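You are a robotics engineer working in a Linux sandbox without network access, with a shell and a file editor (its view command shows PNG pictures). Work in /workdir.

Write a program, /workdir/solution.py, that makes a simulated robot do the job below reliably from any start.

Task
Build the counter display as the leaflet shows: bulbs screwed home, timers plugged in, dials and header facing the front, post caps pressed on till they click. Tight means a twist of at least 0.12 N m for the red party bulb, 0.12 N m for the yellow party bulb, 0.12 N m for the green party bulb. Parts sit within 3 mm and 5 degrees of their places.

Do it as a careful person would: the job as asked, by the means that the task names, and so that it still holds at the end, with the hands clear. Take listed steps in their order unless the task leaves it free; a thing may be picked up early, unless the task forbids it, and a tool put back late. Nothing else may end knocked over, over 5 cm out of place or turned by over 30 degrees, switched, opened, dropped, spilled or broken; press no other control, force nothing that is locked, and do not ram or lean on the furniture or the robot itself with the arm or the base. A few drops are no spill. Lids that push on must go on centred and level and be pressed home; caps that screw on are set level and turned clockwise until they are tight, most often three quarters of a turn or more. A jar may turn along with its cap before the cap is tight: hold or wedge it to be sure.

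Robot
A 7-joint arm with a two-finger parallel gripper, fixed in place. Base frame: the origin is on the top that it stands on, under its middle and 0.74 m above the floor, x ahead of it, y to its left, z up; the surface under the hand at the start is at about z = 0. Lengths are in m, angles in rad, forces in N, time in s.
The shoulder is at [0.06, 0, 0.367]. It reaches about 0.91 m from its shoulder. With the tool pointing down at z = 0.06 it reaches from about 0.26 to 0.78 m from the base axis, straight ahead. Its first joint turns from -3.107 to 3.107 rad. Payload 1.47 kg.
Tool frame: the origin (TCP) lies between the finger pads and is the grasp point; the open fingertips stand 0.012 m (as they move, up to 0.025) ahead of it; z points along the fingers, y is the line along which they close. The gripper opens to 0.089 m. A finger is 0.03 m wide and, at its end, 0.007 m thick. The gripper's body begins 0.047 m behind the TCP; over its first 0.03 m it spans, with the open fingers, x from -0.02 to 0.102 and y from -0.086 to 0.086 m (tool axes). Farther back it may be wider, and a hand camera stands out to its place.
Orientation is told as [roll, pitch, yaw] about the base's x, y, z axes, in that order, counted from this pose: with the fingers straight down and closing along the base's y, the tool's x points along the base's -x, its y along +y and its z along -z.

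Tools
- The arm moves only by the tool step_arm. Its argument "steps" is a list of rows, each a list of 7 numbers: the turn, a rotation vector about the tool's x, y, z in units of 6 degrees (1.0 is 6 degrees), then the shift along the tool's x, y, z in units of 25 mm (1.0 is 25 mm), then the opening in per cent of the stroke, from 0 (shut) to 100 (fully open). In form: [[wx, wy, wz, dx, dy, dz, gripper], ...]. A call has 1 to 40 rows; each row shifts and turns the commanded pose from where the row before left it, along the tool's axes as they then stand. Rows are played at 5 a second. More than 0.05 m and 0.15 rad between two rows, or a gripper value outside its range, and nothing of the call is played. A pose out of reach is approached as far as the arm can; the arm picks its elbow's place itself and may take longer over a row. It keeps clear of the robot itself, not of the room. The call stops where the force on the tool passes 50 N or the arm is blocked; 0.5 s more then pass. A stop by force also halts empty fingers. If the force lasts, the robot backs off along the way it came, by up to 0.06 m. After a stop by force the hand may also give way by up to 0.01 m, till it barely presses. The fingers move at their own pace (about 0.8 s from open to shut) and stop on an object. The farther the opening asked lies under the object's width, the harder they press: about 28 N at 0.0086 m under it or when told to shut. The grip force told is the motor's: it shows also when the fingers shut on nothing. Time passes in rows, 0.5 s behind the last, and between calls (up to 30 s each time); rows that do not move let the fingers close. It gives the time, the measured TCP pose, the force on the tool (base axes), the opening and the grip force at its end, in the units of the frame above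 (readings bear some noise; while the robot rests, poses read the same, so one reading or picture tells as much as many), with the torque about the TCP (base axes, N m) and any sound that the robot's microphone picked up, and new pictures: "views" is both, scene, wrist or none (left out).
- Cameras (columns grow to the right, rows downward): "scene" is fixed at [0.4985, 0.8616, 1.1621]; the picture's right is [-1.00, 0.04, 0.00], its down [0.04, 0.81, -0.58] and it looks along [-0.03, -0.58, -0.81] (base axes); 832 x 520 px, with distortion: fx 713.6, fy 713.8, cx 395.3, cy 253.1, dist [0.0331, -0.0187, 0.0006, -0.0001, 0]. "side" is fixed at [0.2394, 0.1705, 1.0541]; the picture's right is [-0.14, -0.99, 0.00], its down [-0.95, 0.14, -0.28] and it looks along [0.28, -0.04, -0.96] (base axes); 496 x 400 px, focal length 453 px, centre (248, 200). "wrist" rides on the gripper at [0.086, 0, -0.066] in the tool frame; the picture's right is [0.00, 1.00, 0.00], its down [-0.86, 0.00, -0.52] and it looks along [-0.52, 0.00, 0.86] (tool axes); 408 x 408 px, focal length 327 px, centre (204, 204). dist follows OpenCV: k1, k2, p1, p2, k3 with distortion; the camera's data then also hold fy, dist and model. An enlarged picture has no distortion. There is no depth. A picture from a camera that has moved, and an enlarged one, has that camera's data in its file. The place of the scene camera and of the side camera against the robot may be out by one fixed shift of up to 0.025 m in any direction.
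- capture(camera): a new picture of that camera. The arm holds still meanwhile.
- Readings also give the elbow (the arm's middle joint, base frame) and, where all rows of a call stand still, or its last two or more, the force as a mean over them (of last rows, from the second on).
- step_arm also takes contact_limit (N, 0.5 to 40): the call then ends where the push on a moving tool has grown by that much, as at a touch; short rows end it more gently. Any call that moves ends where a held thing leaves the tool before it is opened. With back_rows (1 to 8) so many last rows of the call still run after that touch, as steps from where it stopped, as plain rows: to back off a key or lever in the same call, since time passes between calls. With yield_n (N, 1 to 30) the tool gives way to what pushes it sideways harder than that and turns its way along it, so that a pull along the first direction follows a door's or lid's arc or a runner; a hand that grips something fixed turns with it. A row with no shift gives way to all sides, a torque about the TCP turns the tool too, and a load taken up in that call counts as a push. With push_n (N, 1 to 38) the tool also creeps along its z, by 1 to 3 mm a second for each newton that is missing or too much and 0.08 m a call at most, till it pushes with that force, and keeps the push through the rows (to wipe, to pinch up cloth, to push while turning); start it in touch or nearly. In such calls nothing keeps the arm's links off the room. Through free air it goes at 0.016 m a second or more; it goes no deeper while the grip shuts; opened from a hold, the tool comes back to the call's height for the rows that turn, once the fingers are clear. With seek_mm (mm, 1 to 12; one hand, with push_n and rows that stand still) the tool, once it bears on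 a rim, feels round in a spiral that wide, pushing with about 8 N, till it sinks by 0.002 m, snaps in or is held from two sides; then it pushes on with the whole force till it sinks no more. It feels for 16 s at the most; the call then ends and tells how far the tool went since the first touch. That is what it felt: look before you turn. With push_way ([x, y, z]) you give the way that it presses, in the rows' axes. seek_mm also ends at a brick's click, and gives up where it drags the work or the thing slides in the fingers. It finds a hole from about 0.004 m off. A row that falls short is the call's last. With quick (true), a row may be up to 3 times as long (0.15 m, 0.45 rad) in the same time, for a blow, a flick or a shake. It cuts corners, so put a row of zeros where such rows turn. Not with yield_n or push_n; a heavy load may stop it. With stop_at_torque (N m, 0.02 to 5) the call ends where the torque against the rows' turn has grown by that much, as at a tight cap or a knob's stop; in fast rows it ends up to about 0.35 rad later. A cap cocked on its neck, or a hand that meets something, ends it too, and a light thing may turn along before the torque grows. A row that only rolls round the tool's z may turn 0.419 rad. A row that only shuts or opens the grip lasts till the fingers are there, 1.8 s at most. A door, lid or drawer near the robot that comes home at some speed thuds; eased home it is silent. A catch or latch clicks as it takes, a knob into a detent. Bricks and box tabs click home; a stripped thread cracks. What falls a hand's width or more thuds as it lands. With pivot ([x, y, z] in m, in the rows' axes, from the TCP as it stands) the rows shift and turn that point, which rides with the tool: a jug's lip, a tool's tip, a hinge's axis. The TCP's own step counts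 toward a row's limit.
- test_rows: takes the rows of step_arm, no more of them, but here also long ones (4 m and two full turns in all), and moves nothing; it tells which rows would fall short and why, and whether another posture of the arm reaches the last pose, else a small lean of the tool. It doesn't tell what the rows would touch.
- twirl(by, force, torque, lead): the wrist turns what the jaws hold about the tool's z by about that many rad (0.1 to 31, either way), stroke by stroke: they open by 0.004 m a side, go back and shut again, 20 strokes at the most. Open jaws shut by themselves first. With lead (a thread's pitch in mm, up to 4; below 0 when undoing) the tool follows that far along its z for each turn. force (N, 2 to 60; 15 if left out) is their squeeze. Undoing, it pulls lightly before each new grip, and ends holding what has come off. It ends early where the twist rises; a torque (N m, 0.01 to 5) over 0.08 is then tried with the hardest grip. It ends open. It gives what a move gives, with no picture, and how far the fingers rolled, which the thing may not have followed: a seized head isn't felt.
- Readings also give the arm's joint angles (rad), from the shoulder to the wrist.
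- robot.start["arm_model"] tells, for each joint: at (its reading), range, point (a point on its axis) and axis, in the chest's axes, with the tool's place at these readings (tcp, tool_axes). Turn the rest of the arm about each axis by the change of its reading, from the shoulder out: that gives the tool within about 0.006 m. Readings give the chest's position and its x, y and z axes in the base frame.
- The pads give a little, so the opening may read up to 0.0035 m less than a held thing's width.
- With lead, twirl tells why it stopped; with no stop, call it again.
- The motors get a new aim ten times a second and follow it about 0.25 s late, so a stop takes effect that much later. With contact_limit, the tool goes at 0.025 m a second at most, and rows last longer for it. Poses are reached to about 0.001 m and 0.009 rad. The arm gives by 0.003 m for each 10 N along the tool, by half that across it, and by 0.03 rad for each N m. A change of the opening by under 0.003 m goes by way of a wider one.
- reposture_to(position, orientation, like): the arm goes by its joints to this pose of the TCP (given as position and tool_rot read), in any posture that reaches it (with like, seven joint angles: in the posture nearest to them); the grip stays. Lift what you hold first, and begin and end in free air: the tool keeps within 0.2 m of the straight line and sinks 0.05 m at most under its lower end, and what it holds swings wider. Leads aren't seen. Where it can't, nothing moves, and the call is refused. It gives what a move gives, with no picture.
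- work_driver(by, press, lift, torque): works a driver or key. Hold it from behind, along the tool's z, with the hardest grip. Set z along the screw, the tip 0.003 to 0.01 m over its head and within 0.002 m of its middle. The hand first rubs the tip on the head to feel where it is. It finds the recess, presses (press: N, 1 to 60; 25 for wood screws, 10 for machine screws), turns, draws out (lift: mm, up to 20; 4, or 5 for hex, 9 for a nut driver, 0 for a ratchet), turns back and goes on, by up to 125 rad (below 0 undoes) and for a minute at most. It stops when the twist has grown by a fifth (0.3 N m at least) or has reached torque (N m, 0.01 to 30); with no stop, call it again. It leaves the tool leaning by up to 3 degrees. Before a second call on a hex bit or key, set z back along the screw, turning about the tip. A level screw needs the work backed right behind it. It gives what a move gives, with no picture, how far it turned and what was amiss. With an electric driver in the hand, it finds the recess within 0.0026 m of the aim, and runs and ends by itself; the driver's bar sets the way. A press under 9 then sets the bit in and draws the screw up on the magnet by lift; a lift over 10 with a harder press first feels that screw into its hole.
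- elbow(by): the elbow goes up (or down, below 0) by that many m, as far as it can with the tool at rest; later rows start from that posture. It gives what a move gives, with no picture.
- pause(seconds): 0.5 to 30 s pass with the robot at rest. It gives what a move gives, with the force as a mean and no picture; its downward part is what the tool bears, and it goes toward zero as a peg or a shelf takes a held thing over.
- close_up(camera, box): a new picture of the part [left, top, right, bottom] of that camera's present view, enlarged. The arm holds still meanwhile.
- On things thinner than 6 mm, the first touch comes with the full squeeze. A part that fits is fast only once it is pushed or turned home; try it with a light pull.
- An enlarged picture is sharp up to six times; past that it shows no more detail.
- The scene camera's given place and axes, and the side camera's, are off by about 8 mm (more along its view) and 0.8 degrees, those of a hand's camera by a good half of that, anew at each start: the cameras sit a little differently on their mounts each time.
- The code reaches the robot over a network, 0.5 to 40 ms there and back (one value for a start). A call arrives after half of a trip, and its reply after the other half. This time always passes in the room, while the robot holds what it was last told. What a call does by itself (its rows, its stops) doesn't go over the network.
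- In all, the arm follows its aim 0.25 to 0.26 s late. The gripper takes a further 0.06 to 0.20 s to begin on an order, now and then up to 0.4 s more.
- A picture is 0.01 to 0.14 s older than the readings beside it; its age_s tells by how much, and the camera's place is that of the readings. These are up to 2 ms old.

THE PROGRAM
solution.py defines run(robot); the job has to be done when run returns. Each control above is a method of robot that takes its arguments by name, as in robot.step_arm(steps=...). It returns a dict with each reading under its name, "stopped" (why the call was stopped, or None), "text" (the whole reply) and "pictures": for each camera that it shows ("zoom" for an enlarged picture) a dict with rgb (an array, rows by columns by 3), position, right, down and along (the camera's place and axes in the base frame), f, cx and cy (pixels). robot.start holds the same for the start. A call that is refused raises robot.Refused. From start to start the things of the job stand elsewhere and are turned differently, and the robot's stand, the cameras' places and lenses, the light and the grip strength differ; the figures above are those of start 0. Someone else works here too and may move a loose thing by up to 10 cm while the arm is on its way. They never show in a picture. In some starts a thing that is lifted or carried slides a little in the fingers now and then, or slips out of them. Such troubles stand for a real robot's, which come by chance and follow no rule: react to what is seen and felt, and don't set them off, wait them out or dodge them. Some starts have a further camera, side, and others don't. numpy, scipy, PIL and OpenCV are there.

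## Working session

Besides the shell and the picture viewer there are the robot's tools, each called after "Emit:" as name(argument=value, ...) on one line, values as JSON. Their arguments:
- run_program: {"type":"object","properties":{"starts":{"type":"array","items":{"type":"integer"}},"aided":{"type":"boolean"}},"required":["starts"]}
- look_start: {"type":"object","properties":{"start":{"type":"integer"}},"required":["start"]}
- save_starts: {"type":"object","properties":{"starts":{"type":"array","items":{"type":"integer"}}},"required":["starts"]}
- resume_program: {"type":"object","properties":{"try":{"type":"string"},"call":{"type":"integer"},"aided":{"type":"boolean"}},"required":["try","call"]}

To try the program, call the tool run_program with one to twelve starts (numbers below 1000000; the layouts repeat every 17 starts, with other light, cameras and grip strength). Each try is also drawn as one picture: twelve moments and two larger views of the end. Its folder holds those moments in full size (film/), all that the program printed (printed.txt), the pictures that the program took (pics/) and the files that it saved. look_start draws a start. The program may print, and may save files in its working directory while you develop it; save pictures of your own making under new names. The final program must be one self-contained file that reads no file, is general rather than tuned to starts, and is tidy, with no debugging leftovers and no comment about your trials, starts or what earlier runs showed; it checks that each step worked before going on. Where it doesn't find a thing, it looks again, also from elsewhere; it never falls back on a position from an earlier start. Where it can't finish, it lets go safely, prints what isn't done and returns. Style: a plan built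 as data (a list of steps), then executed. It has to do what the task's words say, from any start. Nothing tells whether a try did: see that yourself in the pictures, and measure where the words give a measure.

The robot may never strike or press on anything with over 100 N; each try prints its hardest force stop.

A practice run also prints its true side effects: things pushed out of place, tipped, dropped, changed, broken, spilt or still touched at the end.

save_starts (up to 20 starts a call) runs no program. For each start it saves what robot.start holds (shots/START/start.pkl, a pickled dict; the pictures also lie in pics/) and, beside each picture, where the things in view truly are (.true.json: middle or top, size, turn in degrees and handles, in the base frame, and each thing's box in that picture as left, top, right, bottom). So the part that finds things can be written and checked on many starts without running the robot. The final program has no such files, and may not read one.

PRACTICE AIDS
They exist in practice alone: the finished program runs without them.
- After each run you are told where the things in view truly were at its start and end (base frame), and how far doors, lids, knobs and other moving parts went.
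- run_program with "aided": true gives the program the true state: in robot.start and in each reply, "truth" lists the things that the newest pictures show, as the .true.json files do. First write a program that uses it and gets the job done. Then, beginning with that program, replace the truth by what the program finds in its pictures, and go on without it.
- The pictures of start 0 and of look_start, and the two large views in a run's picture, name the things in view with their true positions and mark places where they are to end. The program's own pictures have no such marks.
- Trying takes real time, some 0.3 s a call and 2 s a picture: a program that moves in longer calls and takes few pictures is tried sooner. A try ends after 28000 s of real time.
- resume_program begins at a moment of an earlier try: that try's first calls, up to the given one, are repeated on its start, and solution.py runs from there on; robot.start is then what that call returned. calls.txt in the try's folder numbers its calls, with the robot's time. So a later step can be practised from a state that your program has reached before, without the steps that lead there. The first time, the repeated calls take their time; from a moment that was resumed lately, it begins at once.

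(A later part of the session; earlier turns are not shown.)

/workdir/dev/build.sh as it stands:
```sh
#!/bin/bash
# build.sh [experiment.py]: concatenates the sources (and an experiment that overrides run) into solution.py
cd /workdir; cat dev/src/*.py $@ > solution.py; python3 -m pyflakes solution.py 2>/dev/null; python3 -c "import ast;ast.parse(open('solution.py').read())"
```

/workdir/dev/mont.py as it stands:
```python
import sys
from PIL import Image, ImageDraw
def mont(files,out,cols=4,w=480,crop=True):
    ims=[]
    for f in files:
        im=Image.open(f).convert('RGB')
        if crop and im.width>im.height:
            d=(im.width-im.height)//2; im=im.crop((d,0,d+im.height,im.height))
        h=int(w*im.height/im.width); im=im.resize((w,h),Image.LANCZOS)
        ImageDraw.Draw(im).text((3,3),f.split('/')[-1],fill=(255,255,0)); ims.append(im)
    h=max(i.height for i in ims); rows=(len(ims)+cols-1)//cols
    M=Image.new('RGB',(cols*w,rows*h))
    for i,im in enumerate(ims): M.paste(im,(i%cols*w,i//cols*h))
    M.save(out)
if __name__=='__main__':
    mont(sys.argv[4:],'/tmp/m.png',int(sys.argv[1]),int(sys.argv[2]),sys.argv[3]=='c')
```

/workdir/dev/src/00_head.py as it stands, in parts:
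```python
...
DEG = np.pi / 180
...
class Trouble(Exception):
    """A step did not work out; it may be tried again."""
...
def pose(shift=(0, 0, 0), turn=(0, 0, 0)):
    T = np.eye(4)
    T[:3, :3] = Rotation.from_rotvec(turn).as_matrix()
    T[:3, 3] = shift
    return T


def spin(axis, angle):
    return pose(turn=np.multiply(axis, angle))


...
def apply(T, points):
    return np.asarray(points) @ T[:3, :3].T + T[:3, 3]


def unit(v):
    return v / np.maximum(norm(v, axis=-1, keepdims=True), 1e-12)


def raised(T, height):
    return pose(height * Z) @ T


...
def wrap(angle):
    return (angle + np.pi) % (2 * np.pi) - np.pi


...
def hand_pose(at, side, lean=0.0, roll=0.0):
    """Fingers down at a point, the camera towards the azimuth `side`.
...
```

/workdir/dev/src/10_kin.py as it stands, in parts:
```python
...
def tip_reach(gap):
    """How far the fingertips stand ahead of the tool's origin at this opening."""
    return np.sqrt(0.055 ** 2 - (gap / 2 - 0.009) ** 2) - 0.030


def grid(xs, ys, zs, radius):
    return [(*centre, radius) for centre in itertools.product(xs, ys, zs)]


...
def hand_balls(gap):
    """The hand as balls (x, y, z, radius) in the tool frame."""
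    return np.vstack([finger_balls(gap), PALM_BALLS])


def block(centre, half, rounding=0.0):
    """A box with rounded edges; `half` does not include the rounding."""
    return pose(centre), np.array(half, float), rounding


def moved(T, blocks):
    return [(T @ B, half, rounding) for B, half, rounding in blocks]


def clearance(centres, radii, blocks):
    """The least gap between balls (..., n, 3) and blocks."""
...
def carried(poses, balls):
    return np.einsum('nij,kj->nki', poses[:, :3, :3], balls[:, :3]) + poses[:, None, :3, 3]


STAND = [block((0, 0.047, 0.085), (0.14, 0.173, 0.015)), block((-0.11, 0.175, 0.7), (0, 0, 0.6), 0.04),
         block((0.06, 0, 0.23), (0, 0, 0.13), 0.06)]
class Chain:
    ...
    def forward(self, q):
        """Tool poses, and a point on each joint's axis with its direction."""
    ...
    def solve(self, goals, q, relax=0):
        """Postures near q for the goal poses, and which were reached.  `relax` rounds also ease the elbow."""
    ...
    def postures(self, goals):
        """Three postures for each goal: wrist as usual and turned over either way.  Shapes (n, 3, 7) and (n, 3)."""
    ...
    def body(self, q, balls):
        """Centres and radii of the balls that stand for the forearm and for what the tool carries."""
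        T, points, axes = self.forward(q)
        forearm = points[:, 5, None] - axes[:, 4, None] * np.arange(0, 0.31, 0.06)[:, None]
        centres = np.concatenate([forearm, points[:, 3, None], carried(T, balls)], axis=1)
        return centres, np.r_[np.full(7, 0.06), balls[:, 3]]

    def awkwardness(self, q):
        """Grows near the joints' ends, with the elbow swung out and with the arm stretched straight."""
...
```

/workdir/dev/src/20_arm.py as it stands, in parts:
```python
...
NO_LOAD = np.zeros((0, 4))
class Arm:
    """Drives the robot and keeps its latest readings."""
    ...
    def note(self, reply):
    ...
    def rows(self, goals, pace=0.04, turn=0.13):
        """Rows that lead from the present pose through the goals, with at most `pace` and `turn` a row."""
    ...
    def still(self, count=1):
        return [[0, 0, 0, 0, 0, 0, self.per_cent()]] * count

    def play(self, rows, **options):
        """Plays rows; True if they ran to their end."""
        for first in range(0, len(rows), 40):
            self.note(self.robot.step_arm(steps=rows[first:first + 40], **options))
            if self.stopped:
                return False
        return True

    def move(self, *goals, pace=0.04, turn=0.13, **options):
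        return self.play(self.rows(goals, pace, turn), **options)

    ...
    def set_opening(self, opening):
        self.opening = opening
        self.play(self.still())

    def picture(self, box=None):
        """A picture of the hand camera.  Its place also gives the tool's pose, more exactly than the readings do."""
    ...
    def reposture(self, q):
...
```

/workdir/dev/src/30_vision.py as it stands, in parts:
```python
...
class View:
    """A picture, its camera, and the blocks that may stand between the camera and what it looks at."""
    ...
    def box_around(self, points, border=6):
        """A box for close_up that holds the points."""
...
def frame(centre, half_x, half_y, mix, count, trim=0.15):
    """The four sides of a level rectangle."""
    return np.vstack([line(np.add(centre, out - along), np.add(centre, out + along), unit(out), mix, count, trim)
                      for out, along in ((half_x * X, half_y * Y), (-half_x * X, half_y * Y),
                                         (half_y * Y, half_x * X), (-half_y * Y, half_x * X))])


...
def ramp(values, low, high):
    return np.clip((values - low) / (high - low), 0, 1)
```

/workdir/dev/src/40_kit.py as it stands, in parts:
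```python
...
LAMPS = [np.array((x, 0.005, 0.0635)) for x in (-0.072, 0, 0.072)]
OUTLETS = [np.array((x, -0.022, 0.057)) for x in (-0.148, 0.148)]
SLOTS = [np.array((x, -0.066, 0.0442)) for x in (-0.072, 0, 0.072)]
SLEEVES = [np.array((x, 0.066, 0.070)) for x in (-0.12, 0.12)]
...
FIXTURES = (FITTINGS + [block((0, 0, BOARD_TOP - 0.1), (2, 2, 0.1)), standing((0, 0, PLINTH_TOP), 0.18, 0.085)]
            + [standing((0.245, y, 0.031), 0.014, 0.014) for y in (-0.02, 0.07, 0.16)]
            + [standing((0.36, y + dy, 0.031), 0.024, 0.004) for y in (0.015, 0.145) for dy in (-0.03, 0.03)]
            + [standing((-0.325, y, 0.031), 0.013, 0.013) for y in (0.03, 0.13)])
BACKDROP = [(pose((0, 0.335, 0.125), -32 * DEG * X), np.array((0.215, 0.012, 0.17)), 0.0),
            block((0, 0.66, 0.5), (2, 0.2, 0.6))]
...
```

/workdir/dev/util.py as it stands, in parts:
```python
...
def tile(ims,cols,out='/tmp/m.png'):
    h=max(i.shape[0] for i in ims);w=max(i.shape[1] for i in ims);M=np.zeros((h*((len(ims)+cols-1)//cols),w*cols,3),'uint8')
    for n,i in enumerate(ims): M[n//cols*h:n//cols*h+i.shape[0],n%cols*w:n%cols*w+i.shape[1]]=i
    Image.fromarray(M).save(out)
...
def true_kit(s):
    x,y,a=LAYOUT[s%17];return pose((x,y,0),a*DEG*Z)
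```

View /tmp/m.png

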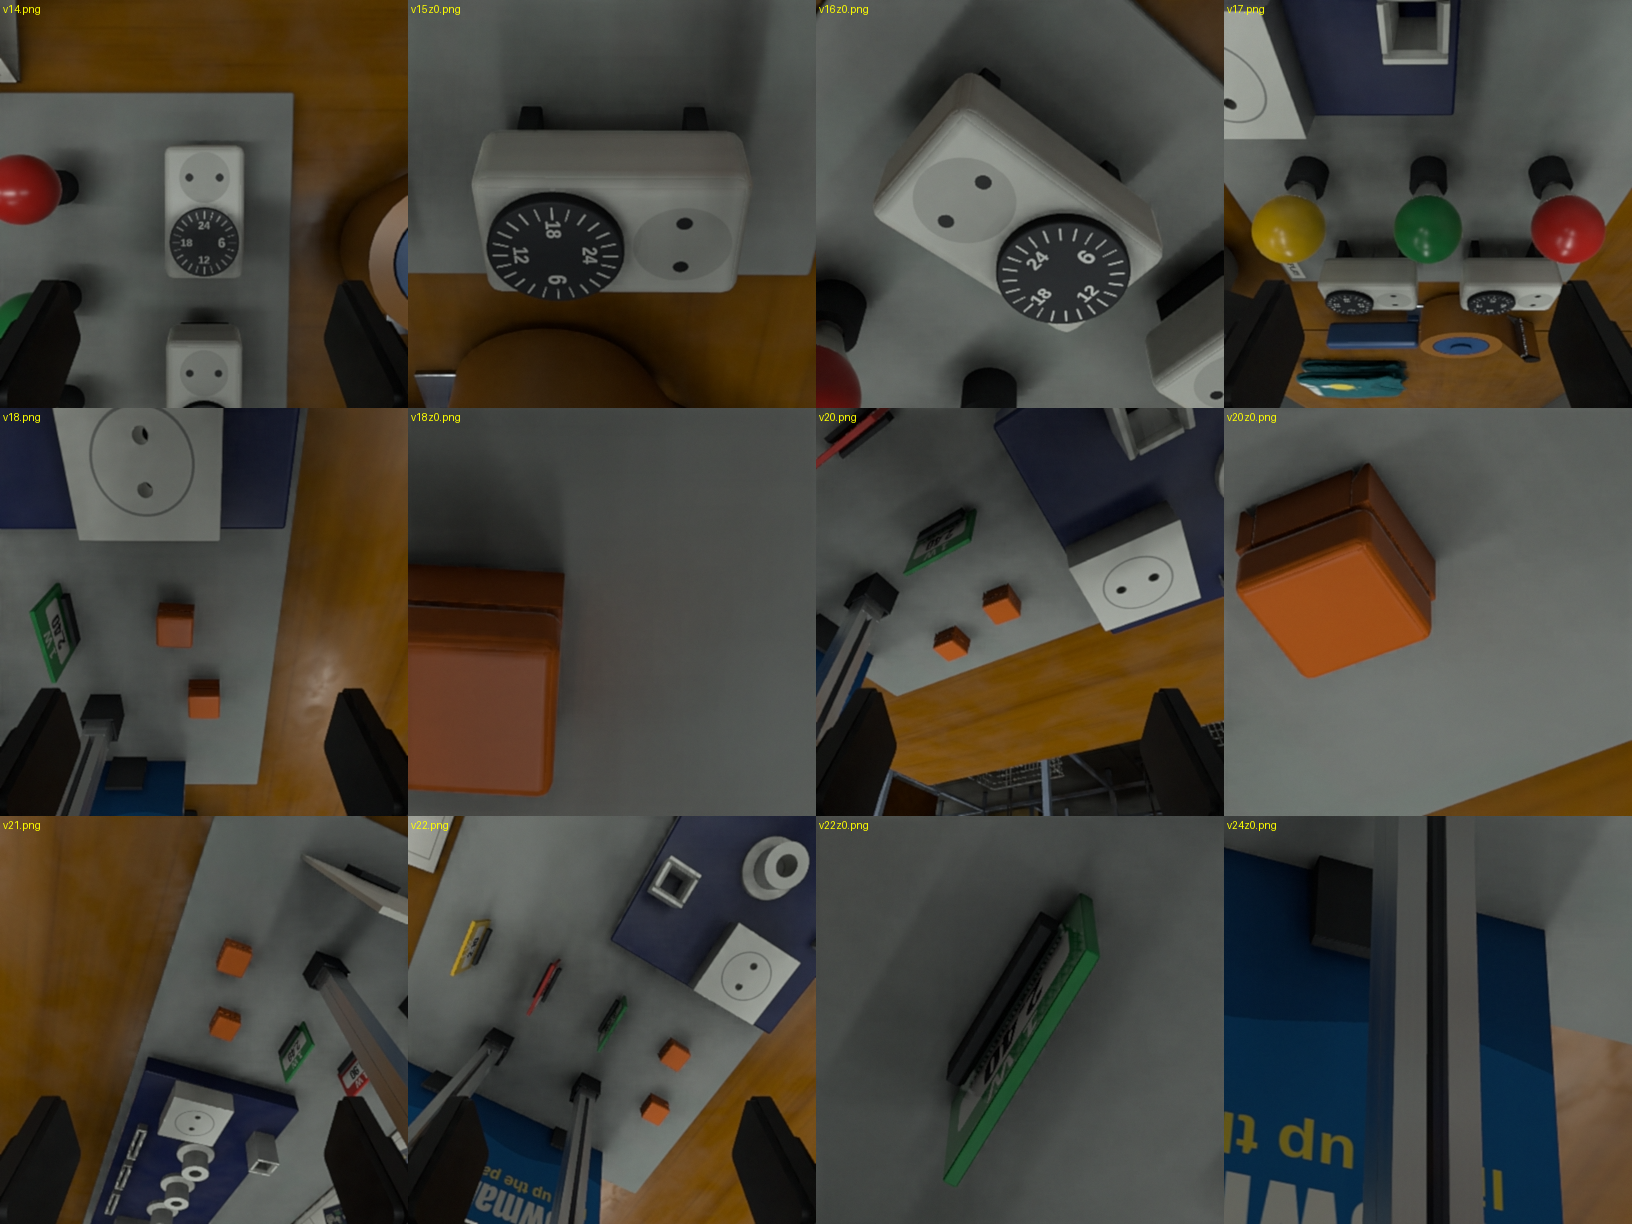

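```bash
cd /workdir && cut -c1-420 runs/007_start4/printed.txt | head -30; cut -c1-420 runs/006_start4/printed.txt | head -14; python3 - <<'E'
import sys; sys.path.insert(0,'dev')
from util import *
for s in range(17):
    st=pickle.load(open(f'shots/{s}/start.pkl','rb')); K=true_kit(s)
    print(s,{k:apply(inv(K),np.array(p['position'])) for k,p in st['pictures'].items()}, apply(inv(K),np.array([.06,0,0])))
E
```

```text
+y [0.  0.4 0. ] [ 0.4  -0.8   0.48] [ 1.5  3.8 -0.1] [ 165    3 -166   -3  -10    3    8]
+y [0.  0.8 0. ] [ 0.29 -1.2   0.39] [ 1.5  4.  -0. ] [ 165    3 -166   -3  -10    3    8]
+y [0.  1.2 0. ] [ 0.5  -0.03  0.49] [1.3 3.9 0.1] [ 167    4 -164   -5  -10    3   10]
+y [0.  1.6 0. ] [ 0.49 -0.49  0.49] [ 1.4  3.9 -0.2] [ 167    4 -164   -5  -10    3   10]
+y [0. 2. 0.] [ 0.49 -0.89  0.49] [ 1.4  3.9 -0.2] [ 167    4 -164   -5  -10    3   10]
+y [0.  2.4 0. ] [ 0.49 -1.29  0.49] [ 1.4  3.9 -0.2] [ 167    4 -164   -5  -10    3   10]
+y [0.  2.8 0. ] [ 0.99 -0.19  0.28] [ 1.5  3.9 -0.1] [ 169    8 -162   -9   -9    5   13]
+y [0.  3.2 0. ] [-0.07 -0.54  0.15] [1.6 3.5 0.5] [ 169    4 -162   -5  -10    3   13]
+y [0.  3.6 0. ] [-0.3  -0.32 -0.02] [1.4 3.8 0.2] [ 169    6 -161   -5   -9    3   17]
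+y [0. 4. 0.] [ 0.5  -0.21  0.18] [1.5 3.8 0.1] [ 169    8 -161   -9   -9    3   15]
-y [0.  3.6 0. ] [0.4  0.2  0.17] [ 1.6  3.8 -0. ] [ 169    8 -161   -9   -9    3   15]
-y [0.  3.2 0. ] [0.4  0.59 0.17] [1.6 3.8 0.1] [ 169    8 -161   -9   -9    3   15]
-y [0.  2.8 0. ] [ 0.27 -0.75 -0.  ] [ 2.   4.2 -0.3] [ 167    6 -162   -5   -9    3   13]
-y [0.  2.4 0. ] [ 0.69 -0.87  0.08] [ 1.9  4.  -0.1] [ 167    6 -164   -7   -9    3   11]
-y [0. 2. 0.] [ 0.38 -0.55  0.88] [ 1.8  4.  -0.4] [ 167    4 -164   -7  -10    7   11]
-y [0.  1.6 0. ] [ 0.49 -0.15  0.87] [ 1.8  3.8 -0.4] [ 167    4 -164   -7  -10    7   11]
-y [0.  1.2 0. ] [ 0.3  -1.16  1.07] [ 1.7  3.8 -0.3] [ 165    1 -164   -3  -10    5   10]
-y [0.  0.8 0. ] [ 0.3  -0.69  1.17] [ 1.7  3.7 -0. ] [ 165    1 -164   -3  -10    5   10]
+x [0.4 0.8 0. ] [-0.1  -0.69  1.17] [ 1.7  3.7 -0. ] [ 165    1 -164   -3  -10    5   10]
+x [0.8 0.8 0. ] [ 0.4  -0.18 -0.13] [1.9 3.8 0.1] [ 165    6 -164   -7   -9    3    8]
+x [1.2 0.8 0. ] [ 0.38 -1.21  0.27] [ 2.1  3.9 -0.7] [ 164    8 -166   -7   -9    3    6]
+x [1.6 0.8 0. ] [-0.12 -1.04  0.18] [ 2.   4.  -0.3] [ 164    8 -166   -7   -9    3    6]
+x [2.  0.8 0. ] [ 0.48 -0.38  0.1 ] [ 1.7  4.2 -0.1] [ 164   11 -166  -10   -9    3    6]
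+x [2.4 0.8 0. ] [ 0.08 -0.38  0.09] [ 1.8  4.1 -0.1] [ 164   11 -166  -10   -9    3    6]
+x [2.8 0.8 0. ] [-0.32 -0.38  0.09] [ 1.8  4.  -0.1] [ 164   11 -166  -10   -9    3    6]
+x [3.2 0.8 0. ] [ 0.21  0.1  -0.23] [1.6 3.7 0. ] [ 164   13 -166  -14   -7    3    4]
updown [3.2 0.8 0. ] [ 0.32  0.09 -0.65] [1.6 3.5 0.1] [ 162   15 -162  -14   -7    1    4]
updown [3.2 0.8 0. ] [ 0.18 -1.02 -0.69] [1.4 4.2 0.2] [ 158   13 -162  -14   -7    3    3]
updown [3.2 0.8 0. ] [ 0.45 -1.01 -1.26] [1.5 4.5 0.1] [ 157   17 -161  -14   -7    0    3]
updown [3.2 0.8 0. ] [ 1.06 -0.66 -1.15] [0.9 4.6 0.2] [ 155   18 -157  -16   -7    1    1]
[ 0.51 -0.54  0.    2.61 -0.    1.06  0.21] [ 0.48 -0.54  0.03  2.62  0.02  1.06  0.2 ]
arrive [-0.8   1.28  0.29] [-0.44 -0.2   1.09]
 corr [ 0.13 -0.48 -0.8 ] [ 0.45 -1.06  0.08]
 corr [-0.14 -0.52  0.88] [ 0.33 -1.35  0.5 ]
 corr [ 0.95 -0.1  -0.62] [ 0.49 -1.3   0.31]
 down [ 0.62 -0.16  0.31] [-3.16  5.17  0.57]
 down [ 0.68 -0.16 -0.73] [-3.58  5.77  0.2 ]
 down [-0.33 -0.78  0.49] [-3.66  5.97  0.36]
 side [-0.36 -0.65  0.79] [-3.07  4.93  0.45]
 side [-0.77 -0.64  0.7 ] [-3.12  5.04  0.36]
 side [-0.09 -0.16  0.83] [-3.3   5.4   0.45]
 side [ 0.21 -0.15  0.92] [-3.21  5.27  0.41]
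 side [ 0.52 -0.15  0.91] [-3.2   5.19  0.42]
 side [ 0.9  -0.13 -0.48] [-3.04  5.39  0.32]
0 {'scene': array([-0.59, -0.51,  1.16]), 'wrist': array([0.36, 0.05, 0.34]), 'side': array([ 0.08, -0.21,  1.05])} [ 0.33 -0.21  0.  ]
1 {'scene': array([-0.7 , -0.41,  1.13]), 'wrist': array([ 0.05, -0.05,  0.43]), 'side': array([ 0.03, -0.38,  1.  ])} [ 0.33 -0.21  0.  ]
2 {'scene': array([-0.74, -0.22,  0.65]), 'wrist': array([0.01, 0.11, 0.39]), 'side': array([-0.19, -0.23,  1.05])} [ 0.12 -0.2   0.  ]
3 {'scene': array([-0.82, -0.39,  1.05]), 'wrist': array([-0.1 , -0.31,  0.43]), 'side': array([0.11, 0.06, 1.07])} [ 0.32 -0.2   0.  ]
4 {'scene': array([-0.87, -0.41,  0.96]), 'wrist': array([-0.1 ,  0.05,  0.43]), 'side': array([-0.14,  0.04,  1.06])} [ 0.12 -0.2   0.  ]
5 {'scene': array([-0.74, -0.27,  0.61]), 'wrist': array([ 0.01, -0.08,  0.41]), 'side': array([-0.05,  0.05,  1.07])} [ 0.33 -0.21  0.  ]
6 {'scene': array([-0.97, -0.44,  0.85]), 'wrist': array([0.1 , 0.05, 0.37]), 'side': array([ 0.13, -0.26,  1.05])} [ 0.28 -0.21  0.  ]
7 {'scene': array([ 0.58, -0.46,  1.19]), 'wrist': array([0.07, 0.13, 0.34]), 'side': array([0.  , 0.21, 1.05])} [-0.18 -0.2   0.  ]
8 {'scene': array([-0.57, -0.37,  0.78]), 'wrist': array([ 0.07, -0.32,  0.37]), 'side': array([ 0.05, -0.27,  1.05])} [ 0.33 -0.21  0.  ]
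9 {'scene': array([-0.7 , -0.19,  0.72]), 'wrist': array([0.22, 0.09, 0.38]), 'side': array([-0.04, -0.18,  1.06])} [ 0.33 -0.21  0.  ]
10 {'scene': array([-0.57, -0.27,  0.84]), 'wrist': array([-0.07, -0.31,  0.36]), 'side': array([0.2 , 0.17, 1.05])} [ 0.28 -0.21  0.  ]
11 {'scene': array([-0.67, -0.26,  0.72]), 'wrist': array([ 0.03, -0.01,  0.39]), 'side': array([-0.02, -0.33,  1.03])} [ 0.28 -0.21  0.  ]
12 {'scene': array([-0.99, -0.41,  0.84]), 'wrist': array([-0.11, -0.32,  0.35]), 'side': array([ 0.  , -0.24,  1.06])} [ 0.32 -0.2   0.  ]
13 {'scene': array([-0.78, -0.39,  1.08]), 'wrist': array([-0.02, -0.04,  0.37]), 'side': array([-0.1 , -0.35,  1.02])} [ 0.32 -0.2   0.  ]
14 {'scene': array([-0.67, -0.26,  0.72]), 'wrist': array([-0.28,  0.1 ,  0.41]), 'side': array([0.16, 0.29, 1.  ])} [ 0.02 -0.2   0.  ]
15 {'scene': array([-0.58,  0.07,  0.86]), 'wrist': array([-0.05, -0.14,  0.4 ]), 'side': array([ 0.01, -0.18,  1.07])} [ 0.32 -0.2   0.  ]
16 {'scene': array([-0.51, -0.38,  0.81]), 'wrist': array([-0.04, -0.32,  0.38]), 'side': array([ 0.02, -0.15,  1.06])} [ 0.33 -0.21  0.  ]
```

```bash
cd /workdir && cat > dev/src/50_parts.py <<'E'
# ---------------------------------------------------------------- the parts; each has its origin in the middle of its foot

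@dataclass
class Grip:
    """The tool's pose in the part's frame, the width between the pads, and the opening to come and go with."""
    tool: np.ndarray
    width: float
    opening: float
    cost: float = 0.0


def quarter_turns(count):
    return [spin(Z, 2 * np.pi * i / count) for i in range(count)]


def by_tips(at, side, width, lean=0.0):
    """The tool's pose that puts the middle of the fingertips at a point."""
    return hand_pose(at, side, lean) @ pose(-tip_reach(width) * Z)


class Bulb:
    CENTRE, RADIUS = 0.0555 * Z, 0.0225
    blocks = [block(CENTRE, (0, 0, 0), RADIUS), block((0, 0, 0.02), (0, 0, 0.012), 0.008)]
    balls = np.array([(*CENTRE, RADIUS), (0, 0, 0.007, 0.007), (0, 0, 0.024, 0.01)])
    turns = quarter_turns(12)
    depth = 0.025

    def grips(self):
        return [Grip(hand_pose(self.CENTRE + 0.003 * Z, side, lean), 0.045, 0.062, 6 * abs(lean))
                for side in np.arange(0, 360, 30) * DEG for lean in (0,)]


class Timer:
    blocks = [block((0, 0, 0.038), (0.022, 0.040, 0.014), 0.004)]
    balls = np.array(grid((-0.011, 0.011), (-0.029, -0.01, 0.01, 0.029), (0.037,), 0.017)
                     + grid((-0.0095, 0.0095), (0,), (0.003, 0.011), 0.003))
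    turns = quarter_turns(1)
    depth = 0.022

    def grips(self):
        return [Grip(by_tips((0, y, 0.026 + 0.015 * abs(np.sin(lean))), side, 0.052, lean), 0.052, 0.066,
                     abs(lean) + 15 * abs(y))
                for side in (90 * DEG, -90 * DEG) for y in (0, -0.012, -0.024, 0.018)
                for lean in np.array((0, -15, 15, -30, 30)) * DEG]


class Ticket:
    blocks = [block((0, 0, 0.018), (0.025, 0.0015, 0.018))]
    balls = np.array(grid(np.linspace(-0.022, 0.022, 7), (0,), (0.003, 0.018, 0.033), 0.003))
    turns = quarter_turns(2)
    depth = 0.012

    def grips(self):
        return [Grip(by_tips((0, 0, 0.017 + 0.012 * abs(np.sin(lean))), side, 0.003, lean), 0.003, 0.016, abs(lean))
                for side in (0, np.pi) for lean in np.array((0, -12, 12, -24, 24, -36, 36)) * DEG]


class Post:
    LENGTH = 0.177
    blocks = [block((0, 0, LENGTH / 2), (0.008, 0.008, LENGTH / 2))]
    balls = np.array(grid((0,), (0,), np.linspace(0.009, LENGTH - 0.009, 12), 0.01))
    turns = quarter_turns(1)
    depth = 0.036

    def grips(self):
        return [Grip(hand_pose((0, 0, self.LENGTH - 0.018), side, lean), 0.016, 0.040, abs(lean) + 0.3 * abs(np.sin(side)))
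                for side in np.arange(4) * 90 * DEG for lean in np.array((0, -12, 12, -24, 24)) * DEG]


class Header:
    HALF, HEIGHT = 0.119, 0.130
    blocks = [block((0, 0, HEIGHT / 2), (HALF, 0.0015, HEIGHT / 2))]
    balls = np.array(grid(np.linspace(-0.114, 0.114, 13), (0,), np.linspace(0.005, 0.125, 6), 0.005))
    turns = quarter_turns(1)
    depth = 0.145

    def grips(self):
        return [Grip(hand_pose((x, 0, self.HEIGHT - 0.010), side, lean), 0.003, 0.024, abs(lean) + 10 * abs(x))
                for side in (0, np.pi) for x in np.arange(-0.075, 0.08, 0.025)
                for lean in np.array((0, -15, 15, -30, 30, -42, 42)) * DEG]


class Cap:
    blocks = [block((0, 0, 0.009), (0.0115, 0.0115, 0.009))]
    balls = np.array(grid((-0.004, 0.004), (-0.004, 0.004), (0.009,), 0.009))
    turns = quarter_turns(4)
    depth = 0.012

    def grips(self):
        return [Grip(by_tips((0, 0, 0.004 + 0.015 * abs(np.sin(lean))), side, 0.023, lean), 0.023, 0.040, 2 * abs(lean))
                for side in np.arange(4) * 90 * DEG for lean in np.array((0, -12, 12, -24, 24)) * DEG]


@dataclass(eq=False)
class Part:
    """A part, and where it was last seen in the base frame."""
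    name: str
    kind: object
    pose: np.ndarray
    fitted: bool = False


E
cat > dev/src/60_cell.py <<'E'
# ---------------------------------------------------------------- finding postures and ways between them

class Cell:
    """The arm among the things around it."""

    def __init__(self, arm):
        self.arm, self.chain = arm, arm.chain
        self.kit = None
        self.parts = []
        self.held = None

    def blocks(self, *without):
        found = STAND + [block((0, 0, -0.1), (2, 2, 0.1))]
        if self.kit is not None:
            found += moved(self.kit, FIXTURES + BACKDROP)
        for part in self.parts:
            if part is not self.held and part not in without:
                found += moved(part.pose, part.kind.blocks)
        return found

    def room(self, q, balls, blocks):
        return clearance(*self.chain.body(q, balls), blocks)

    def rate(self, paths, balls, blocks, margin):
        """For each short path of tool poses (n, m, 4, 4), its cost and the posture to begin it with."""
        costs, starts = np.full(len(paths), np.inf), np.zeros((len(paths), 7))
        gaps = np.array([clearance(carried(paths[:, i], balls), balls[:, 3], blocks) for i in range(paths.shape[1])]).min(0)
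        free = np.flatnonzero(gaps > margin)
        if len(free):
            q, reached = self.chain.postures(paths[free, -1])
            q, reached, cost = q.reshape(-1, 7), reached.ravel(), 0
            for i in reversed(range(paths.shape[1])):
                q, there = self.chain.solve(np.repeat(paths[free, i], 3, axis=0), q)
                reached &= there & (self.room(q, NO_LOAD, blocks) > 0.02)
                cost = np.maximum(cost, self.chain.awkwardness(q))
            cost = np.where(reached, cost + 0.03 * np.abs(q - self.arm.q).sum(1), np.inf).reshape(-1, 3)
            costs[free] = cost.min(1) + 1.5 * ramp(gaps[free], margin + 0.008, margin)
            starts[free] = q.reshape(-1, 3, 7)[np.arange(len(free)), cost.argmin(1)]
        return costs, starts

    def sweep(self, a, b):
        return np.linspace(a, b, int(np.abs(b - a).max() / 0.04) + 6)

    def is_free(self, a, b, balls, blocks):
        gaps = self.room(self.sweep(a, b), balls, blocks)
        away = np.abs(b - a).max() * np.linspace(0, 1, len(gaps))
        return (gaps >= np.minimum(np.minimum(gaps[0] + 0.03 * away, gaps[-1] + 0.03 * away[::-1]) - 0.001, 0.025)).all()

    def stopovers(self, q, balls, blocks):
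        """The posture itself, and postures above it that a free way leads to."""
        T = self.chain.forward(q[None])[0][0]
        outward = unit((T[:3, 3] - self.chain.shoulder) * (1, 1, 0))
        goals = np.array([pose(up * Z + out * outward) @ T for up in (0.06, 0.13, 0.22, 0.32) for out in (0, -0.12, 0.12)])
        above, reached = self.chain.solve(goals, np.tile(q, (len(goals), 1)))
        return [q] + [stop for stop in above[reached] if self.is_free(q, stop, balls, blocks)]

    def route(self, goal):
        balls, blocks, start = self.arm.balls(), self.blocks(), self.arm.q
        if self.is_free(start, goal, balls, blocks):
            return [goal]
        pairs = itertools.product(self.stopovers(start, balls, blocks), self.stopovers(goal, balls, blocks))
        for a, b in sorted(pairs, key=lambda pair: np.abs(np.diff([start, *pair, goal], axis=0)).max(1).sum()):
            if self.is_free(a, b, balls, blocks):
                return [a] * (a is not start) + [b] * (b is not goal) + [goal]
        raise Trouble('there is no free way')

    def legs(self, a, b):
        """Splits a sweep of the joints until the tool keeps near the straight line in each piece."""
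        places = self.chain.forward(self.sweep(a, b))[0][:, :3, 3]
        stray = norm(places - np.linspace(places[0], places[-1], len(places)), axis=1).max()
        if stray < 0.16 and places[:, 2].min() > min(places[0, 2], places[-1, 2]) - 0.03:
            return [b]
        return self.legs(a, (a + b) / 2) + self.legs((a + b) / 2, b)

    def travel(self, goal):
        for stop in self.route(goal):
            for leg in self.legs(self.arm.q, stop):
                self.arm.reposture(leg)
                if self.arm.stopped:
                    raise Trouble(f'the arm was stopped on its way: {self.arm.stopped}')


E
cat > dev/aid.py <<'E'
import pickle
np.set_printoptions(suppress=True,precision=2,linewidth=170)
LAY=[(.4428,.0809,-135),(.4074,.0452,-135),(.256,.12,-90),(.256,.32,-90),(.256,-.18,-90),(.256,.02,-90)]
KINDS={'bulb':Bulb(),'timer':Timer(),'ticket':Ticket(),'grooved':Post(),'header':Header(),'cap':Cap()}
def truth_kit(truth):
    c=[t for t in truth if t['name']=='display plinth'][0]['centre']
    x,y,a=min(LAY,key=lambda l:np.hypot(l[0]-c[0],l[1]-c[1]));return pose((x,y,0),a*DEG*Z)
def truth_parts(truth):
    out=[]
    for t in truth:
        for k,kind in KINDS.items():
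            if k in t['name']: out.append(Part(t['name'],kind,pose((*t['centre'][:2],t['foot_top_z'][0]),t['yaw']*DEG*Z)))
    return out
def show_truth(robot,K,word,tag=''):
    r=robot.capture(camera='scene')
    for t in r['truth']:
        if word in t['name']: print('   truth',tag,t['name'],(1000*apply(inv(K),t['centre'])).round(1),'yaw',round(wrap((t['yaw']*DEG-np.arctan2(K[1,0],K[0,0])))/DEG),'tilt',t['tilt'],t['foot_top_z'])
def snap(robot,name,camera='wrist',box=None):
    from PIL import Image
    p=robot.capture(camera=camera)['pictures'][camera] if box is None else robot.close_up(camera=camera,box=box)['pictures']['zoom']
    Image.fromarray(p['rgb']).save(name+'.png');pickle.dump(p,open(name+'.pkl','wb'));return p
def say(arm,K,tag):
    t=arm.text
    print(tag,'tcp',(1000*apply(inv(K),arm.tool[:3,3])).round(1),'F',arm.force.round(1),'M',arm.torque,'gap',arm.gap,'stop',arm.stopped,'|',' ; '.join(l for l in t.split('\n') if not l.startswith(('time','position','tool_rot','force','ft_torque','finger_gap','grasp_force','joint angles','elbow','chest'))))
def choose(cell,part,goal,lift=0.03):
    kind=part.kind;grips=kind.grips()
    opts=[(g,S) for g in grips for S in (kind.turns if not isinstance(kind,Bulb) else kind.turns)]
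    picks=np.array([[part.pose@S@g.tool@pose(-0.07*Z),part.pose@S@g.tool] for g,S in opts])
    balls=hand_balls(grips[0].opening)
    pc,pq=cell.rate(picks,balls,cell.blocks(part),0.0)
    puts=np.array([[raised(goal@g.tool,kind.depth+lift),goal@g.tool] for g in grips])
    qc,qq=cell.rate(puts,hand_balls(grips[0].width+0.01),cell.blocks(part),0.0)
    n=len(kind.turns);tot=pc+np.repeat(qc+[g.cost for g in grips],n)
    i=tot.argmin();print('choose',part.name,'cost',tot[i].round(2),pc[i].round(2),qc[i//n].round(2),'feasible',np.isfinite(pc).sum(),np.isfinite(qc).sum(),'q',pq[i],qq[i//n])
    if not np.isfinite(tot[i]): raise Trouble('no grip')
    return opts[i][0],picks[i],pq[i],puts[i//n],qq[i//n]
def take(cell,part,goal):
    arm=cell.arm;g,pick,pq,put,qq=choose(cell,part,goal)
    arm.set_opening(g.opening);cell.travel(pq);arm.picture()
    arm.move(pick[1],pace=0.015);arm.set_opening(0.0);arm.picture();say(arm,cell.kit,'gripped')
    hold=inv(arm.tool)@pick[1]@inv(g.tool);hold[1,3]=0
    cell.held=part;arm.load=np.c_[apply(hold,part.kind.balls[:,:3]),part.kind.balls[:,3]]
    arm.move(raised(arm.tool,0.05),pace=0.01);say(arm,cell.kit,'lifted')
    return g,hold,qq
def hover(cell,target,hold):
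    arm=cell.arm
    for _ in range(3):
        arm.move(target@inv(hold),pace=0.01);arm.picture()
        e=(arm.tool@hold)[:3,3]-target[:3,3]
        if norm(e[:2])<0.0005: break
    print('   hover err',1000*e)
def drop(cell,part,g,hold):
    arm=cell.arm;part.pose=arm.tool@hold;cell.held=None;arm.load=NO_LOAD
    arm.set_opening(g.width+0.01);arm.move(arm.tool@pose(-0.05*Z),pace=0.02)
E
cat > dev/e2.py <<'E'
def run(robot):
    arm=Arm(robot);cell=Cell(arm);K=cell.kit=truth_kit(robot.start['truth']);cell.parts=truth_parts(robot.start['truth'])
    part=[p for p in cell.parts if 'red party' in p.name][0]
    goal=K@pose(LAMPS[0]-0.02*Z)
    g,hold,qq=take(cell,part,goal)
    snap(robot,'held')
    cell.travel(qq)
    hover(cell,K@pose(LAMPS[0]+0.004*Z),hold);snap(robot,'hover')
    for i in range(3):
        arm.move(raised(arm.tool,-0.02),pace=0.003,contact_limit=4);say(arm,K,'down')
        if arm.stopped: break
    snap(robot,'seated');show_truth(robot,K,'red party')
    for i in range(4):
        arm.note(robot.twirl(by=8,force=15,torque=0.2,lead=2.8));say(arm,K,'twirl');print(arm.q)
        show_truth(robot,K,'red party')
        if 'twist' in arm.text: break
    snap(robot,'done')
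    print(robot.test_rows(steps=arm.rows([hand_pose((0.19,0,0.08),1.57)],0.1,0.5)))
    print(robot.test_rows(steps=arm.rows([hand_pose((0.23,0,0.08),1.57)],0.1,0.5)))
    print(robot.test_rows(steps=arm.rows([hand_pose((0.4,0,0.08),3.0)],0.1,0.5)))
E
bash dev/build.sh dev/aid.py dev/e2.py
```

```text
(no output)
```

Emit:
run_program(starts=[9], aided=true)

```text
start 9: the program ran to its end; ended at 108 s after 29 calls; force stops 0; side effects: none; picture: runs/008_start9/film.png
truly, at the start (base frame, m): grooved post middle [0.694, 0.289, 0.098], turned -135.0 degrees; grooved post middle [0.764, 0.218, 0.098], turned -135.0 degrees; header board middle [0.786, 0.296, 0.074], turned -45.0 degrees; red price ticket middle [0.697, 0.172, 0.027], turned -135.0 degrees; yellow price ticket middle [0.747, 0.123, 0.027], turned -135.0 degrees; green price ticket middle [0.648, 0.222, 0.027], turned -135.0 degrees; post cap middle [0.63, 0.331, 0.018], turned -135.0 degrees; post cap middle [0.598, 0.274, 0.018], turned -139.0 degrees; red party bulb middle [0.383, -0.206, 0.048], turned -135.0 degrees; yellow party bulb middle [0.255, -0.079, 0.048], turned -135.0 degrees; green party bulb middle [0.319, -0.142, 0.048], turned -135.0 degrees; dial timer middle [0.199, -0.185, 0.04], turned -135.0 degrees; dial timer middle [0.291, -0.277, 0.04], turned -135.0 degrees; display leaflet middle [0.683, -0.16, 0.133], turned -135.0 degrees; display kit board middle [0.492, 0.031, 0.019], turned -135.0 degrees; display plinth middle [0.443, 0.081, 0.04], turned -135.0 degrees
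truly, at the end (base frame, m): grooved post middle [0.694, 0.289, 0.098], turned -135.0 degrees; grooved post middle [0.764, 0.218, 0.098], turned -135.0 degrees; header board middle [0.786, 0.296, 0.074], turned -45.0 degrees; red price ticket middle [0.697, 0.172, 0.027], turned -135.0 degrees; yellow price ticket middle [0.747, 0.123, 0.027], turned -135.0 degrees; green price ticket middle [0.648, 0.222, 0.027], turned -135.0 degrees; post cap middle [0.63, 0.331, 0.018], turned -135.0 degrees; post cap middle [0.598, 0.274, 0.018], turned -139.0 degrees; red party bulb middle [0.497, 0.128, 0.083], turned -69.0 degrees; yellow party bulb middle [0.255, -0.079, 0.048], turned -135.0 degrees; green party bulb middle [0.319, -0.142, 0.048], turned -135.0 degrees; dial timer middle [0.199, -0.185, 0.04], turned -135.0 degrees; dial timer middle [0.291, -0.277, 0.04], turned -135.0 degrees; display plinth middle [0.443, 0.081, 0.04], turned -135.0 degrees; display kit board middle [0.492, 0.031, 0.019], turned -135.0 degrees; display leaflet middle [0.683, -0.16, 0.133], turned -135.0 degrees
 'foot_top_z': [0.0, 0.265]}], 'pictures': {}}
{'stopped': None, 'text': 'every row is in reach', 'every row is in reach': '', 'truth': [{'name': 'grooved post', 'centre': [0.694, 0.289, 0.098], 'size': [0.016, 0.016, 0.177], 'yaw': -135.0, 'tilt': 0, 'foot_top_z': [0.009, 0.186]}, {'name': 'grooved post', 'centre': [0.764, 0.218, 0.098], 'size': [0.016, 0.016, 0.177], 'yaw': -135.0, 'tilt': 0, 'foot_top_z': [0.009, 0.186]}, {'name': 'header board', 'centre': [0.786, 0.296, 0.074], 'size': [0.238, 0.003, 0.13], 'yaw': -45.0, 'tilt': 0, 'foot_top_z': [0.009, 0.139]}, {'name': 'red price ticket', 'centre': [0.697, 0.172, 0.027], 'size': [0.05, 0.003, 0.036], 'yaw': -135.0, 'tilt':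 0, 'foot_top_z': [0.009, 0.045]}, {'name': 'yellow price ticket', 'centre': [0.747, 0.123, 0.027], 'size': [0.05, 0.003, 0.036], 'yaw': -135.0, 'tilt': 0, 'foot_top_z': [0.009, 0.045]}, {'name': 'green price ticket', 'centre': [0.648, 0.222, 0.027], 'size': [0.05, 0.003, 0.036], 'yaw': -135.0, 'tilt': 0, 'foot_top_z': [0.009, 0.045]}, {'name': 'post cap', 'centre': [0.63, 0.331, 0.018], 'size': [0.023, 0.023, 0.018], 'yaw': -135.0, 'tilt': 0, 'foot_top_z': [0.009, 0.027]}, {'name': 'post cap', 'centre': [0.598, 0.274, 0.018], 'size': [0.023, 0.023, 0.018], 'yaw': -139.0, 'tilt': 0, 'foot_top_z': [0.009, 0.027]}, {'name': 'red party bulb', 'centre': [0.497, 0.128, 0.083], 'size': [0.045, 0.045, 0.078], 'yaw': -69.0, 'tilt': 0, 'foot_top_z': [0.043, 0.122]}, {'name': 'yellow party bulb', 'centre': [0.255, -0.079, 0.048], 'size': [0.045, 0.045, 0.078], 'yaw': -135.0, 'tilt': 0, 'foot_top_z': [0.009, 0.087]}, {'name': 'green party bulb', 'centre': [0.319, -0.142, 0.048], 'size': [0.045, 0.045, 0.078], 'yaw': -135.0, 'tilt': 0, 'foot_top_z': [0.009, 0.087]}, {'name': 'dial timer', 'centre': [0.199, -0.185, 0.04], 'size': [0.052, 0.088, 0.056], 'yaw': -135.0, 'tilt': 0, 'foot_top_z': [0.012, 0.068]}, {'name': 'dial timer', 'centre': [0.291, -0.277, 0.04], 'size': [0.052, 0.088, 0.056], 'yaw': -135.0, 'tilt': 0, 'foot_top_z': [0.012, 0.068]}, {'name': 'display plinth', 'centre': [0.443, 0.081, 0.04], 'size': [0.36, 0.17, 0.061], 'yaw': -135.0, 'tilt': 0, 'foot_top_z': [0.009, 0.07]}, {'name': 'display kit board', 'centre': [0.492, 0.031, 0.019], 'size': [0.86, 0.33, 0.037], 'yaw': -135.0, 'tilt': 0, 'foot_top_z': [0.0, 0.037]}, {'name': 'display leaflet', 'centre': [0.683, -0.16, 0.133], 'size': [0.42, 0.193, 0.265], 'yaw': -135.0, 'tilt': 0, 'foot_top_z': [0.0, 0.265]}], 'pictures':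 {}}
```

```bash
cd /workdir/runs/008_start9 && cut -c1-500 printed.txt; cat calls.txt | cut -c1-150; cd /workdir; R=runs/008_start9; python3 dev/mont.py 4 408 n $R/held.png $R/hover.png $R/seated.png $R/done.png
```

```text
choose red party bulb cost 0.19 0.08 0.11 feasible 144 12 q [-0.57  0.1  -0.    2.57 -0.    0.47  2.31] [ 0.29  0.24 -0.    2.29 -0.    0.61  2.12]
gripped tcp [244.6 160.9  67.4] F [-0.1  0.1  0.4] M [-0.02  0.01 -0.02] gap 0.044 stop None | mean force: [-0.09, 0.13, 0.44] ; joints allow a turn about the tool's z of: [1.571, -6.283]
lifted tcp [245.2 159.9 117.8] F [-0.7  0.5 -0.8] M [ 0.04 -0.04  0.  ] gap 0.044 stop None | joints allow a turn about the tool's z of: [0.873, -6.109]
   hover err [0.26 0.31 0.7 ]
down tcp [-72.3   4.6 110.2] F [0.3 0.8 0.7] M [-0.03 -0.04 -0.02] gap 0.044 stop stopped in row 7: the force on the tool changed by as much as was asked; the commanded pose now lies on the row's line, as far along as the tool got | joints allow a turn about the tool's z of: [1.745, -5.934] ; stopped in row 7: the force on the tool changed by as much as was asked; the commanded pose now lies on the row's line, as far along as the tool got
   truth  red party bulb [-71.6   5.   91. ] yaw 60 tilt 0 [0.052, 0.13]
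twirl tcp [-71.8   5.  107.9] F [-0.1  0.   0. ] M [-0.04  0.03  0.  ] gap 0.0644 stop None | mean force: [-0.06, 0.01, 0.03] ; fingers rolled: 7.994 ; strokes: 4
[ 0.48  0.36 -0.18  2.31  0.13  0.47  0.61]
   truth  red party bulb [-71.6   5.   87. ] yaw -39 tilt 0 [0.048, 0.127]
twirl tcp [-71.3   4.7 105.2] F [0.2 0.3 0.2] M [ 0.04  0.   -0.01] gap 0.0644 stop None | mean force: [0.17, 0.28, 0.24] ; fingers rolled: 7.994 ; strokes: 4
[ 0.77  0.41 -0.46  2.29  0.36  0.5   2.16]
   truth  red party bulb [-71.6   5.   84. ] yaw -138 tilt 0 [0.045, 0.123]
twirl tcp [-71.5   5.4 104.8] F [ 0.1  0.1 -0.1] M [-0.03  0.01  0.  ] gap 0.0652 stop the twist at the wrist rose to the torque asked for | mean force: [0.14, 0.13, -0.08] ; fingers rolled: 2.443 ; strokes: 3 ; stopped: the twist at the wrist rose to the torque asked for
[ 0.5   0.38 -0.2   2.3   0.14  0.47  1.05]
   truth  red party bulb [-71.6   5.   83. ] yaw 66 tilt 0 [0.043, 0.122]
{'stopped': None, 'text': "would fall short: row 5 (row 5: the arm would meet the robot's body; short by 0.059 m and 0.436 rad; no clear posture reaches the last pose from here; it does with the tool turned by [0.0, 0.524, 0.0] rad about the base axes)", 'would fall short': "row 5 (row 5: the arm would meet the robot's body; short by 0.059 m and 0.436 rad; no clear posture reaches the last pose from here; it does with the tool turned by [0.0, 0.524, 0.0] rad about the base axes)", 'truth': [{'na
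{'stopped': None, 'text': 'every row is in reach', 'every row is in reach': '', 'truth': [{'name': 'grooved post', 'centre': [0.694, 0.289, 0.098], 'size': [0.016, 0.016, 0.177], 'yaw': -135.0, 'tilt': 0, 'foot_top_z': [0.009, 0.186]}, {'name': 'grooved post', 'centre': [0.764, 0.218, 0.098], 'size': [0.016, 0.016, 0.177], 'yaw': -135.0, 'tilt': 0, 'foot_top_z': [0.009, 0.186]}, {'name': 'header board', 'centre': [0.786, 0.296, 0.074], 'size': [0.238, 0.003, 0.13], 'yaw': -45.0, 'tilt': 0, 'foot
{'stopped': None, 'text': 'every row is in reach', 'every row is in reach': '', 'truth': [{'name': 'grooved post', 'centre': [0.694, 0.289, 0.098], 'size': [0.016, 0.016, 0.177], 'yaw': -135.0, 'tilt': 0, 'foot_top_z': [0.009, 0.186]}, {'name': 'grooved post', 'centre': [0.764, 0.218, 0.098], 'size': [0.016, 0.016, 0.177], 'yaw': -135.0, 'tilt': 0, 'foot_top_z': [0.009, 0.186]}, {'name': 'header board', 'centre': [0.786, 0.296, 0.074], 'size': [0.238, 0.003, 0.13], 'yaw': -45.0, 'tilt': 0, 'foot
1 1.7 s step_arm
2 3.1 s reposture_to
3 3.1 s capture
4 4.6 s step_arm
5 6.4 s step_arm
6 6.4 s capture
7 8.0 s step_arm
8 8.0 s capture
9 10.0 s reposture_to
10 11.3 s step_arm
11 11.3 s capture
12 12.0 s step_arm
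13 12.0 s capture
14 12.7 s step_arm
15 12.7 s capture
16 12.8 s capture
17 14.9 s step_arm
18 14.9 s capture
19 15.0 s capture
20 53.5 s twirl
21 53.5 s capture
22 83.0 s twirl
23 83.0 s capture
24 107.6 s twirl
25 107.6 s capture
26 107.7 s capture
27 107.8 s test_rows
28 107.8 s test_rows
29 107.8 s test_rows
```

View /tmp/m.png

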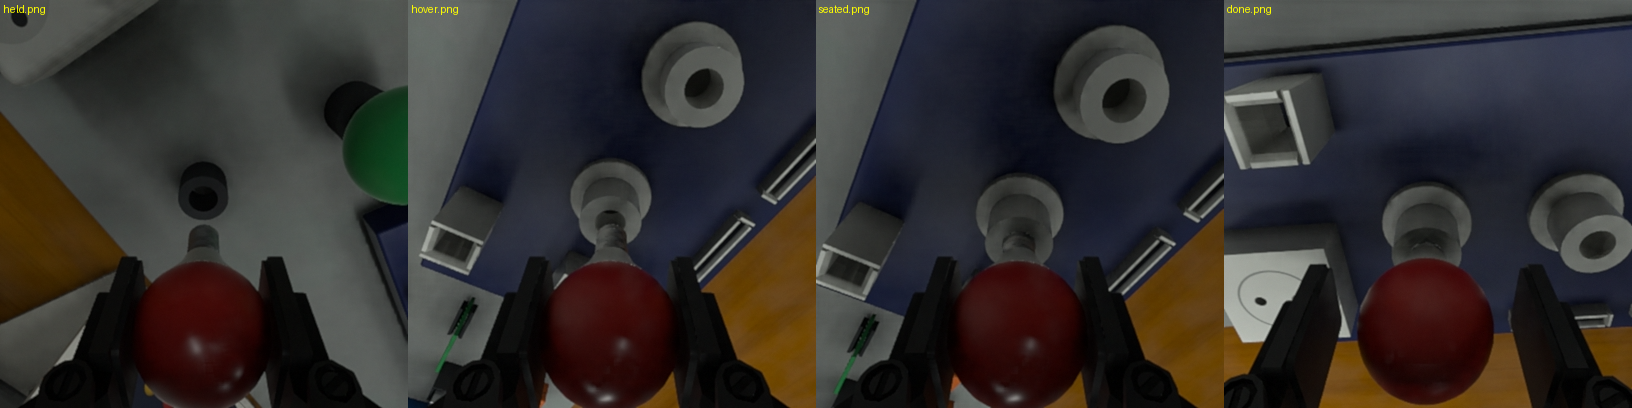

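```bash
cd /workdir && cat > dev/e3.py <<'E'
def run(robot):
    arm=Arm(robot);cell=Cell(arm);K=cell.kit=truth_kit(robot.start['truth']);cell.parts=truth_parts(robot.start['truth'])
    def find(word,n=0): return sorted([p for p in cell.parts if word in p.name],key=lambda p:apply(inv(K),p.pose[:3,3])[1])[n]
    def put(tag,part,mouth,depth,yaw=0,forces=(4,10,20),word=None):
        goal=K@pose(mouth-depth*Z,yaw*Z)
        g,hold,qq=take(cell,part,goal)
        snap(robot,tag+'_held')
        if 'timer' in tag:
            arm.move(raised(arm.tool,0.08));v=View(robot.start['pictures']['scene']);arm.picture()
            snap(robot,tag+'_side','scene',v.box_around(apply(arm.tool@hold,part.kind.balls[:,:3]),30))
        cell.travel(qq);arm.picture()
        hover(cell,K@pose(mouth+0.004*Z,yaw*Z),hold);snap(robot,tag+'_hover')
        for f in forces:
            arm.move(raised(arm.tool,-depth-0.012 if f==forces[0] else -0.02),pace=0.003,contact_limit=f);say(arm,K,'down%g'%f)
            arm.play(arm.still(3));arm.picture();print('     foot',1000*apply(inv(K),(arm.tool@hold)[:3,3]),arm.force)
        snap(robot,tag+'_seated')
        drop(cell,part,g,hold);say(arm,K,'left');show_truth(robot,K,word);snap(robot,tag+'_done')
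    t0,t1=find('timer',0),find('timer',1);p0,p1=find('grooved',0),find('grooved',1);c0=find('cap',0)
    put('timer',t0,OUTLETS[0],0.02,word='timer',forces=(4,8,12))
    put('ticket',find('red price'),SLOTS[0],0.009,word='red price',forces=(3,5))
    put('post0',p0,SLEEVES[0],0.035,word='grooved',forces=(4,8))
    put('post1',p1,SLEEVES[1],0.035,np.pi,word='grooved',forces=(4,8))
    h=find('header');h.pose=h.pose
    top=p0.pose[2,3]+0.177
    put('header',h,np.array([0,0.066,top]),top-0.07,word='header',forces=(4,8))
    put('cap',c0,np.array([-0.12,0.066,top]),0.01,word='cap',forces=(4,8,12))
E
sed -i 's/ if not l.startswith((/ if not l.startswith(("joints allow","stopped in","mean force",/' dev/aid.py; sed -i "s/'stop',arm.stopped,/'stop',(arm.stopped or '')[:70],/" dev/aid.py
bash dev/build.sh dev/aid.py dev/e3.py
```

```text
(no output)
```

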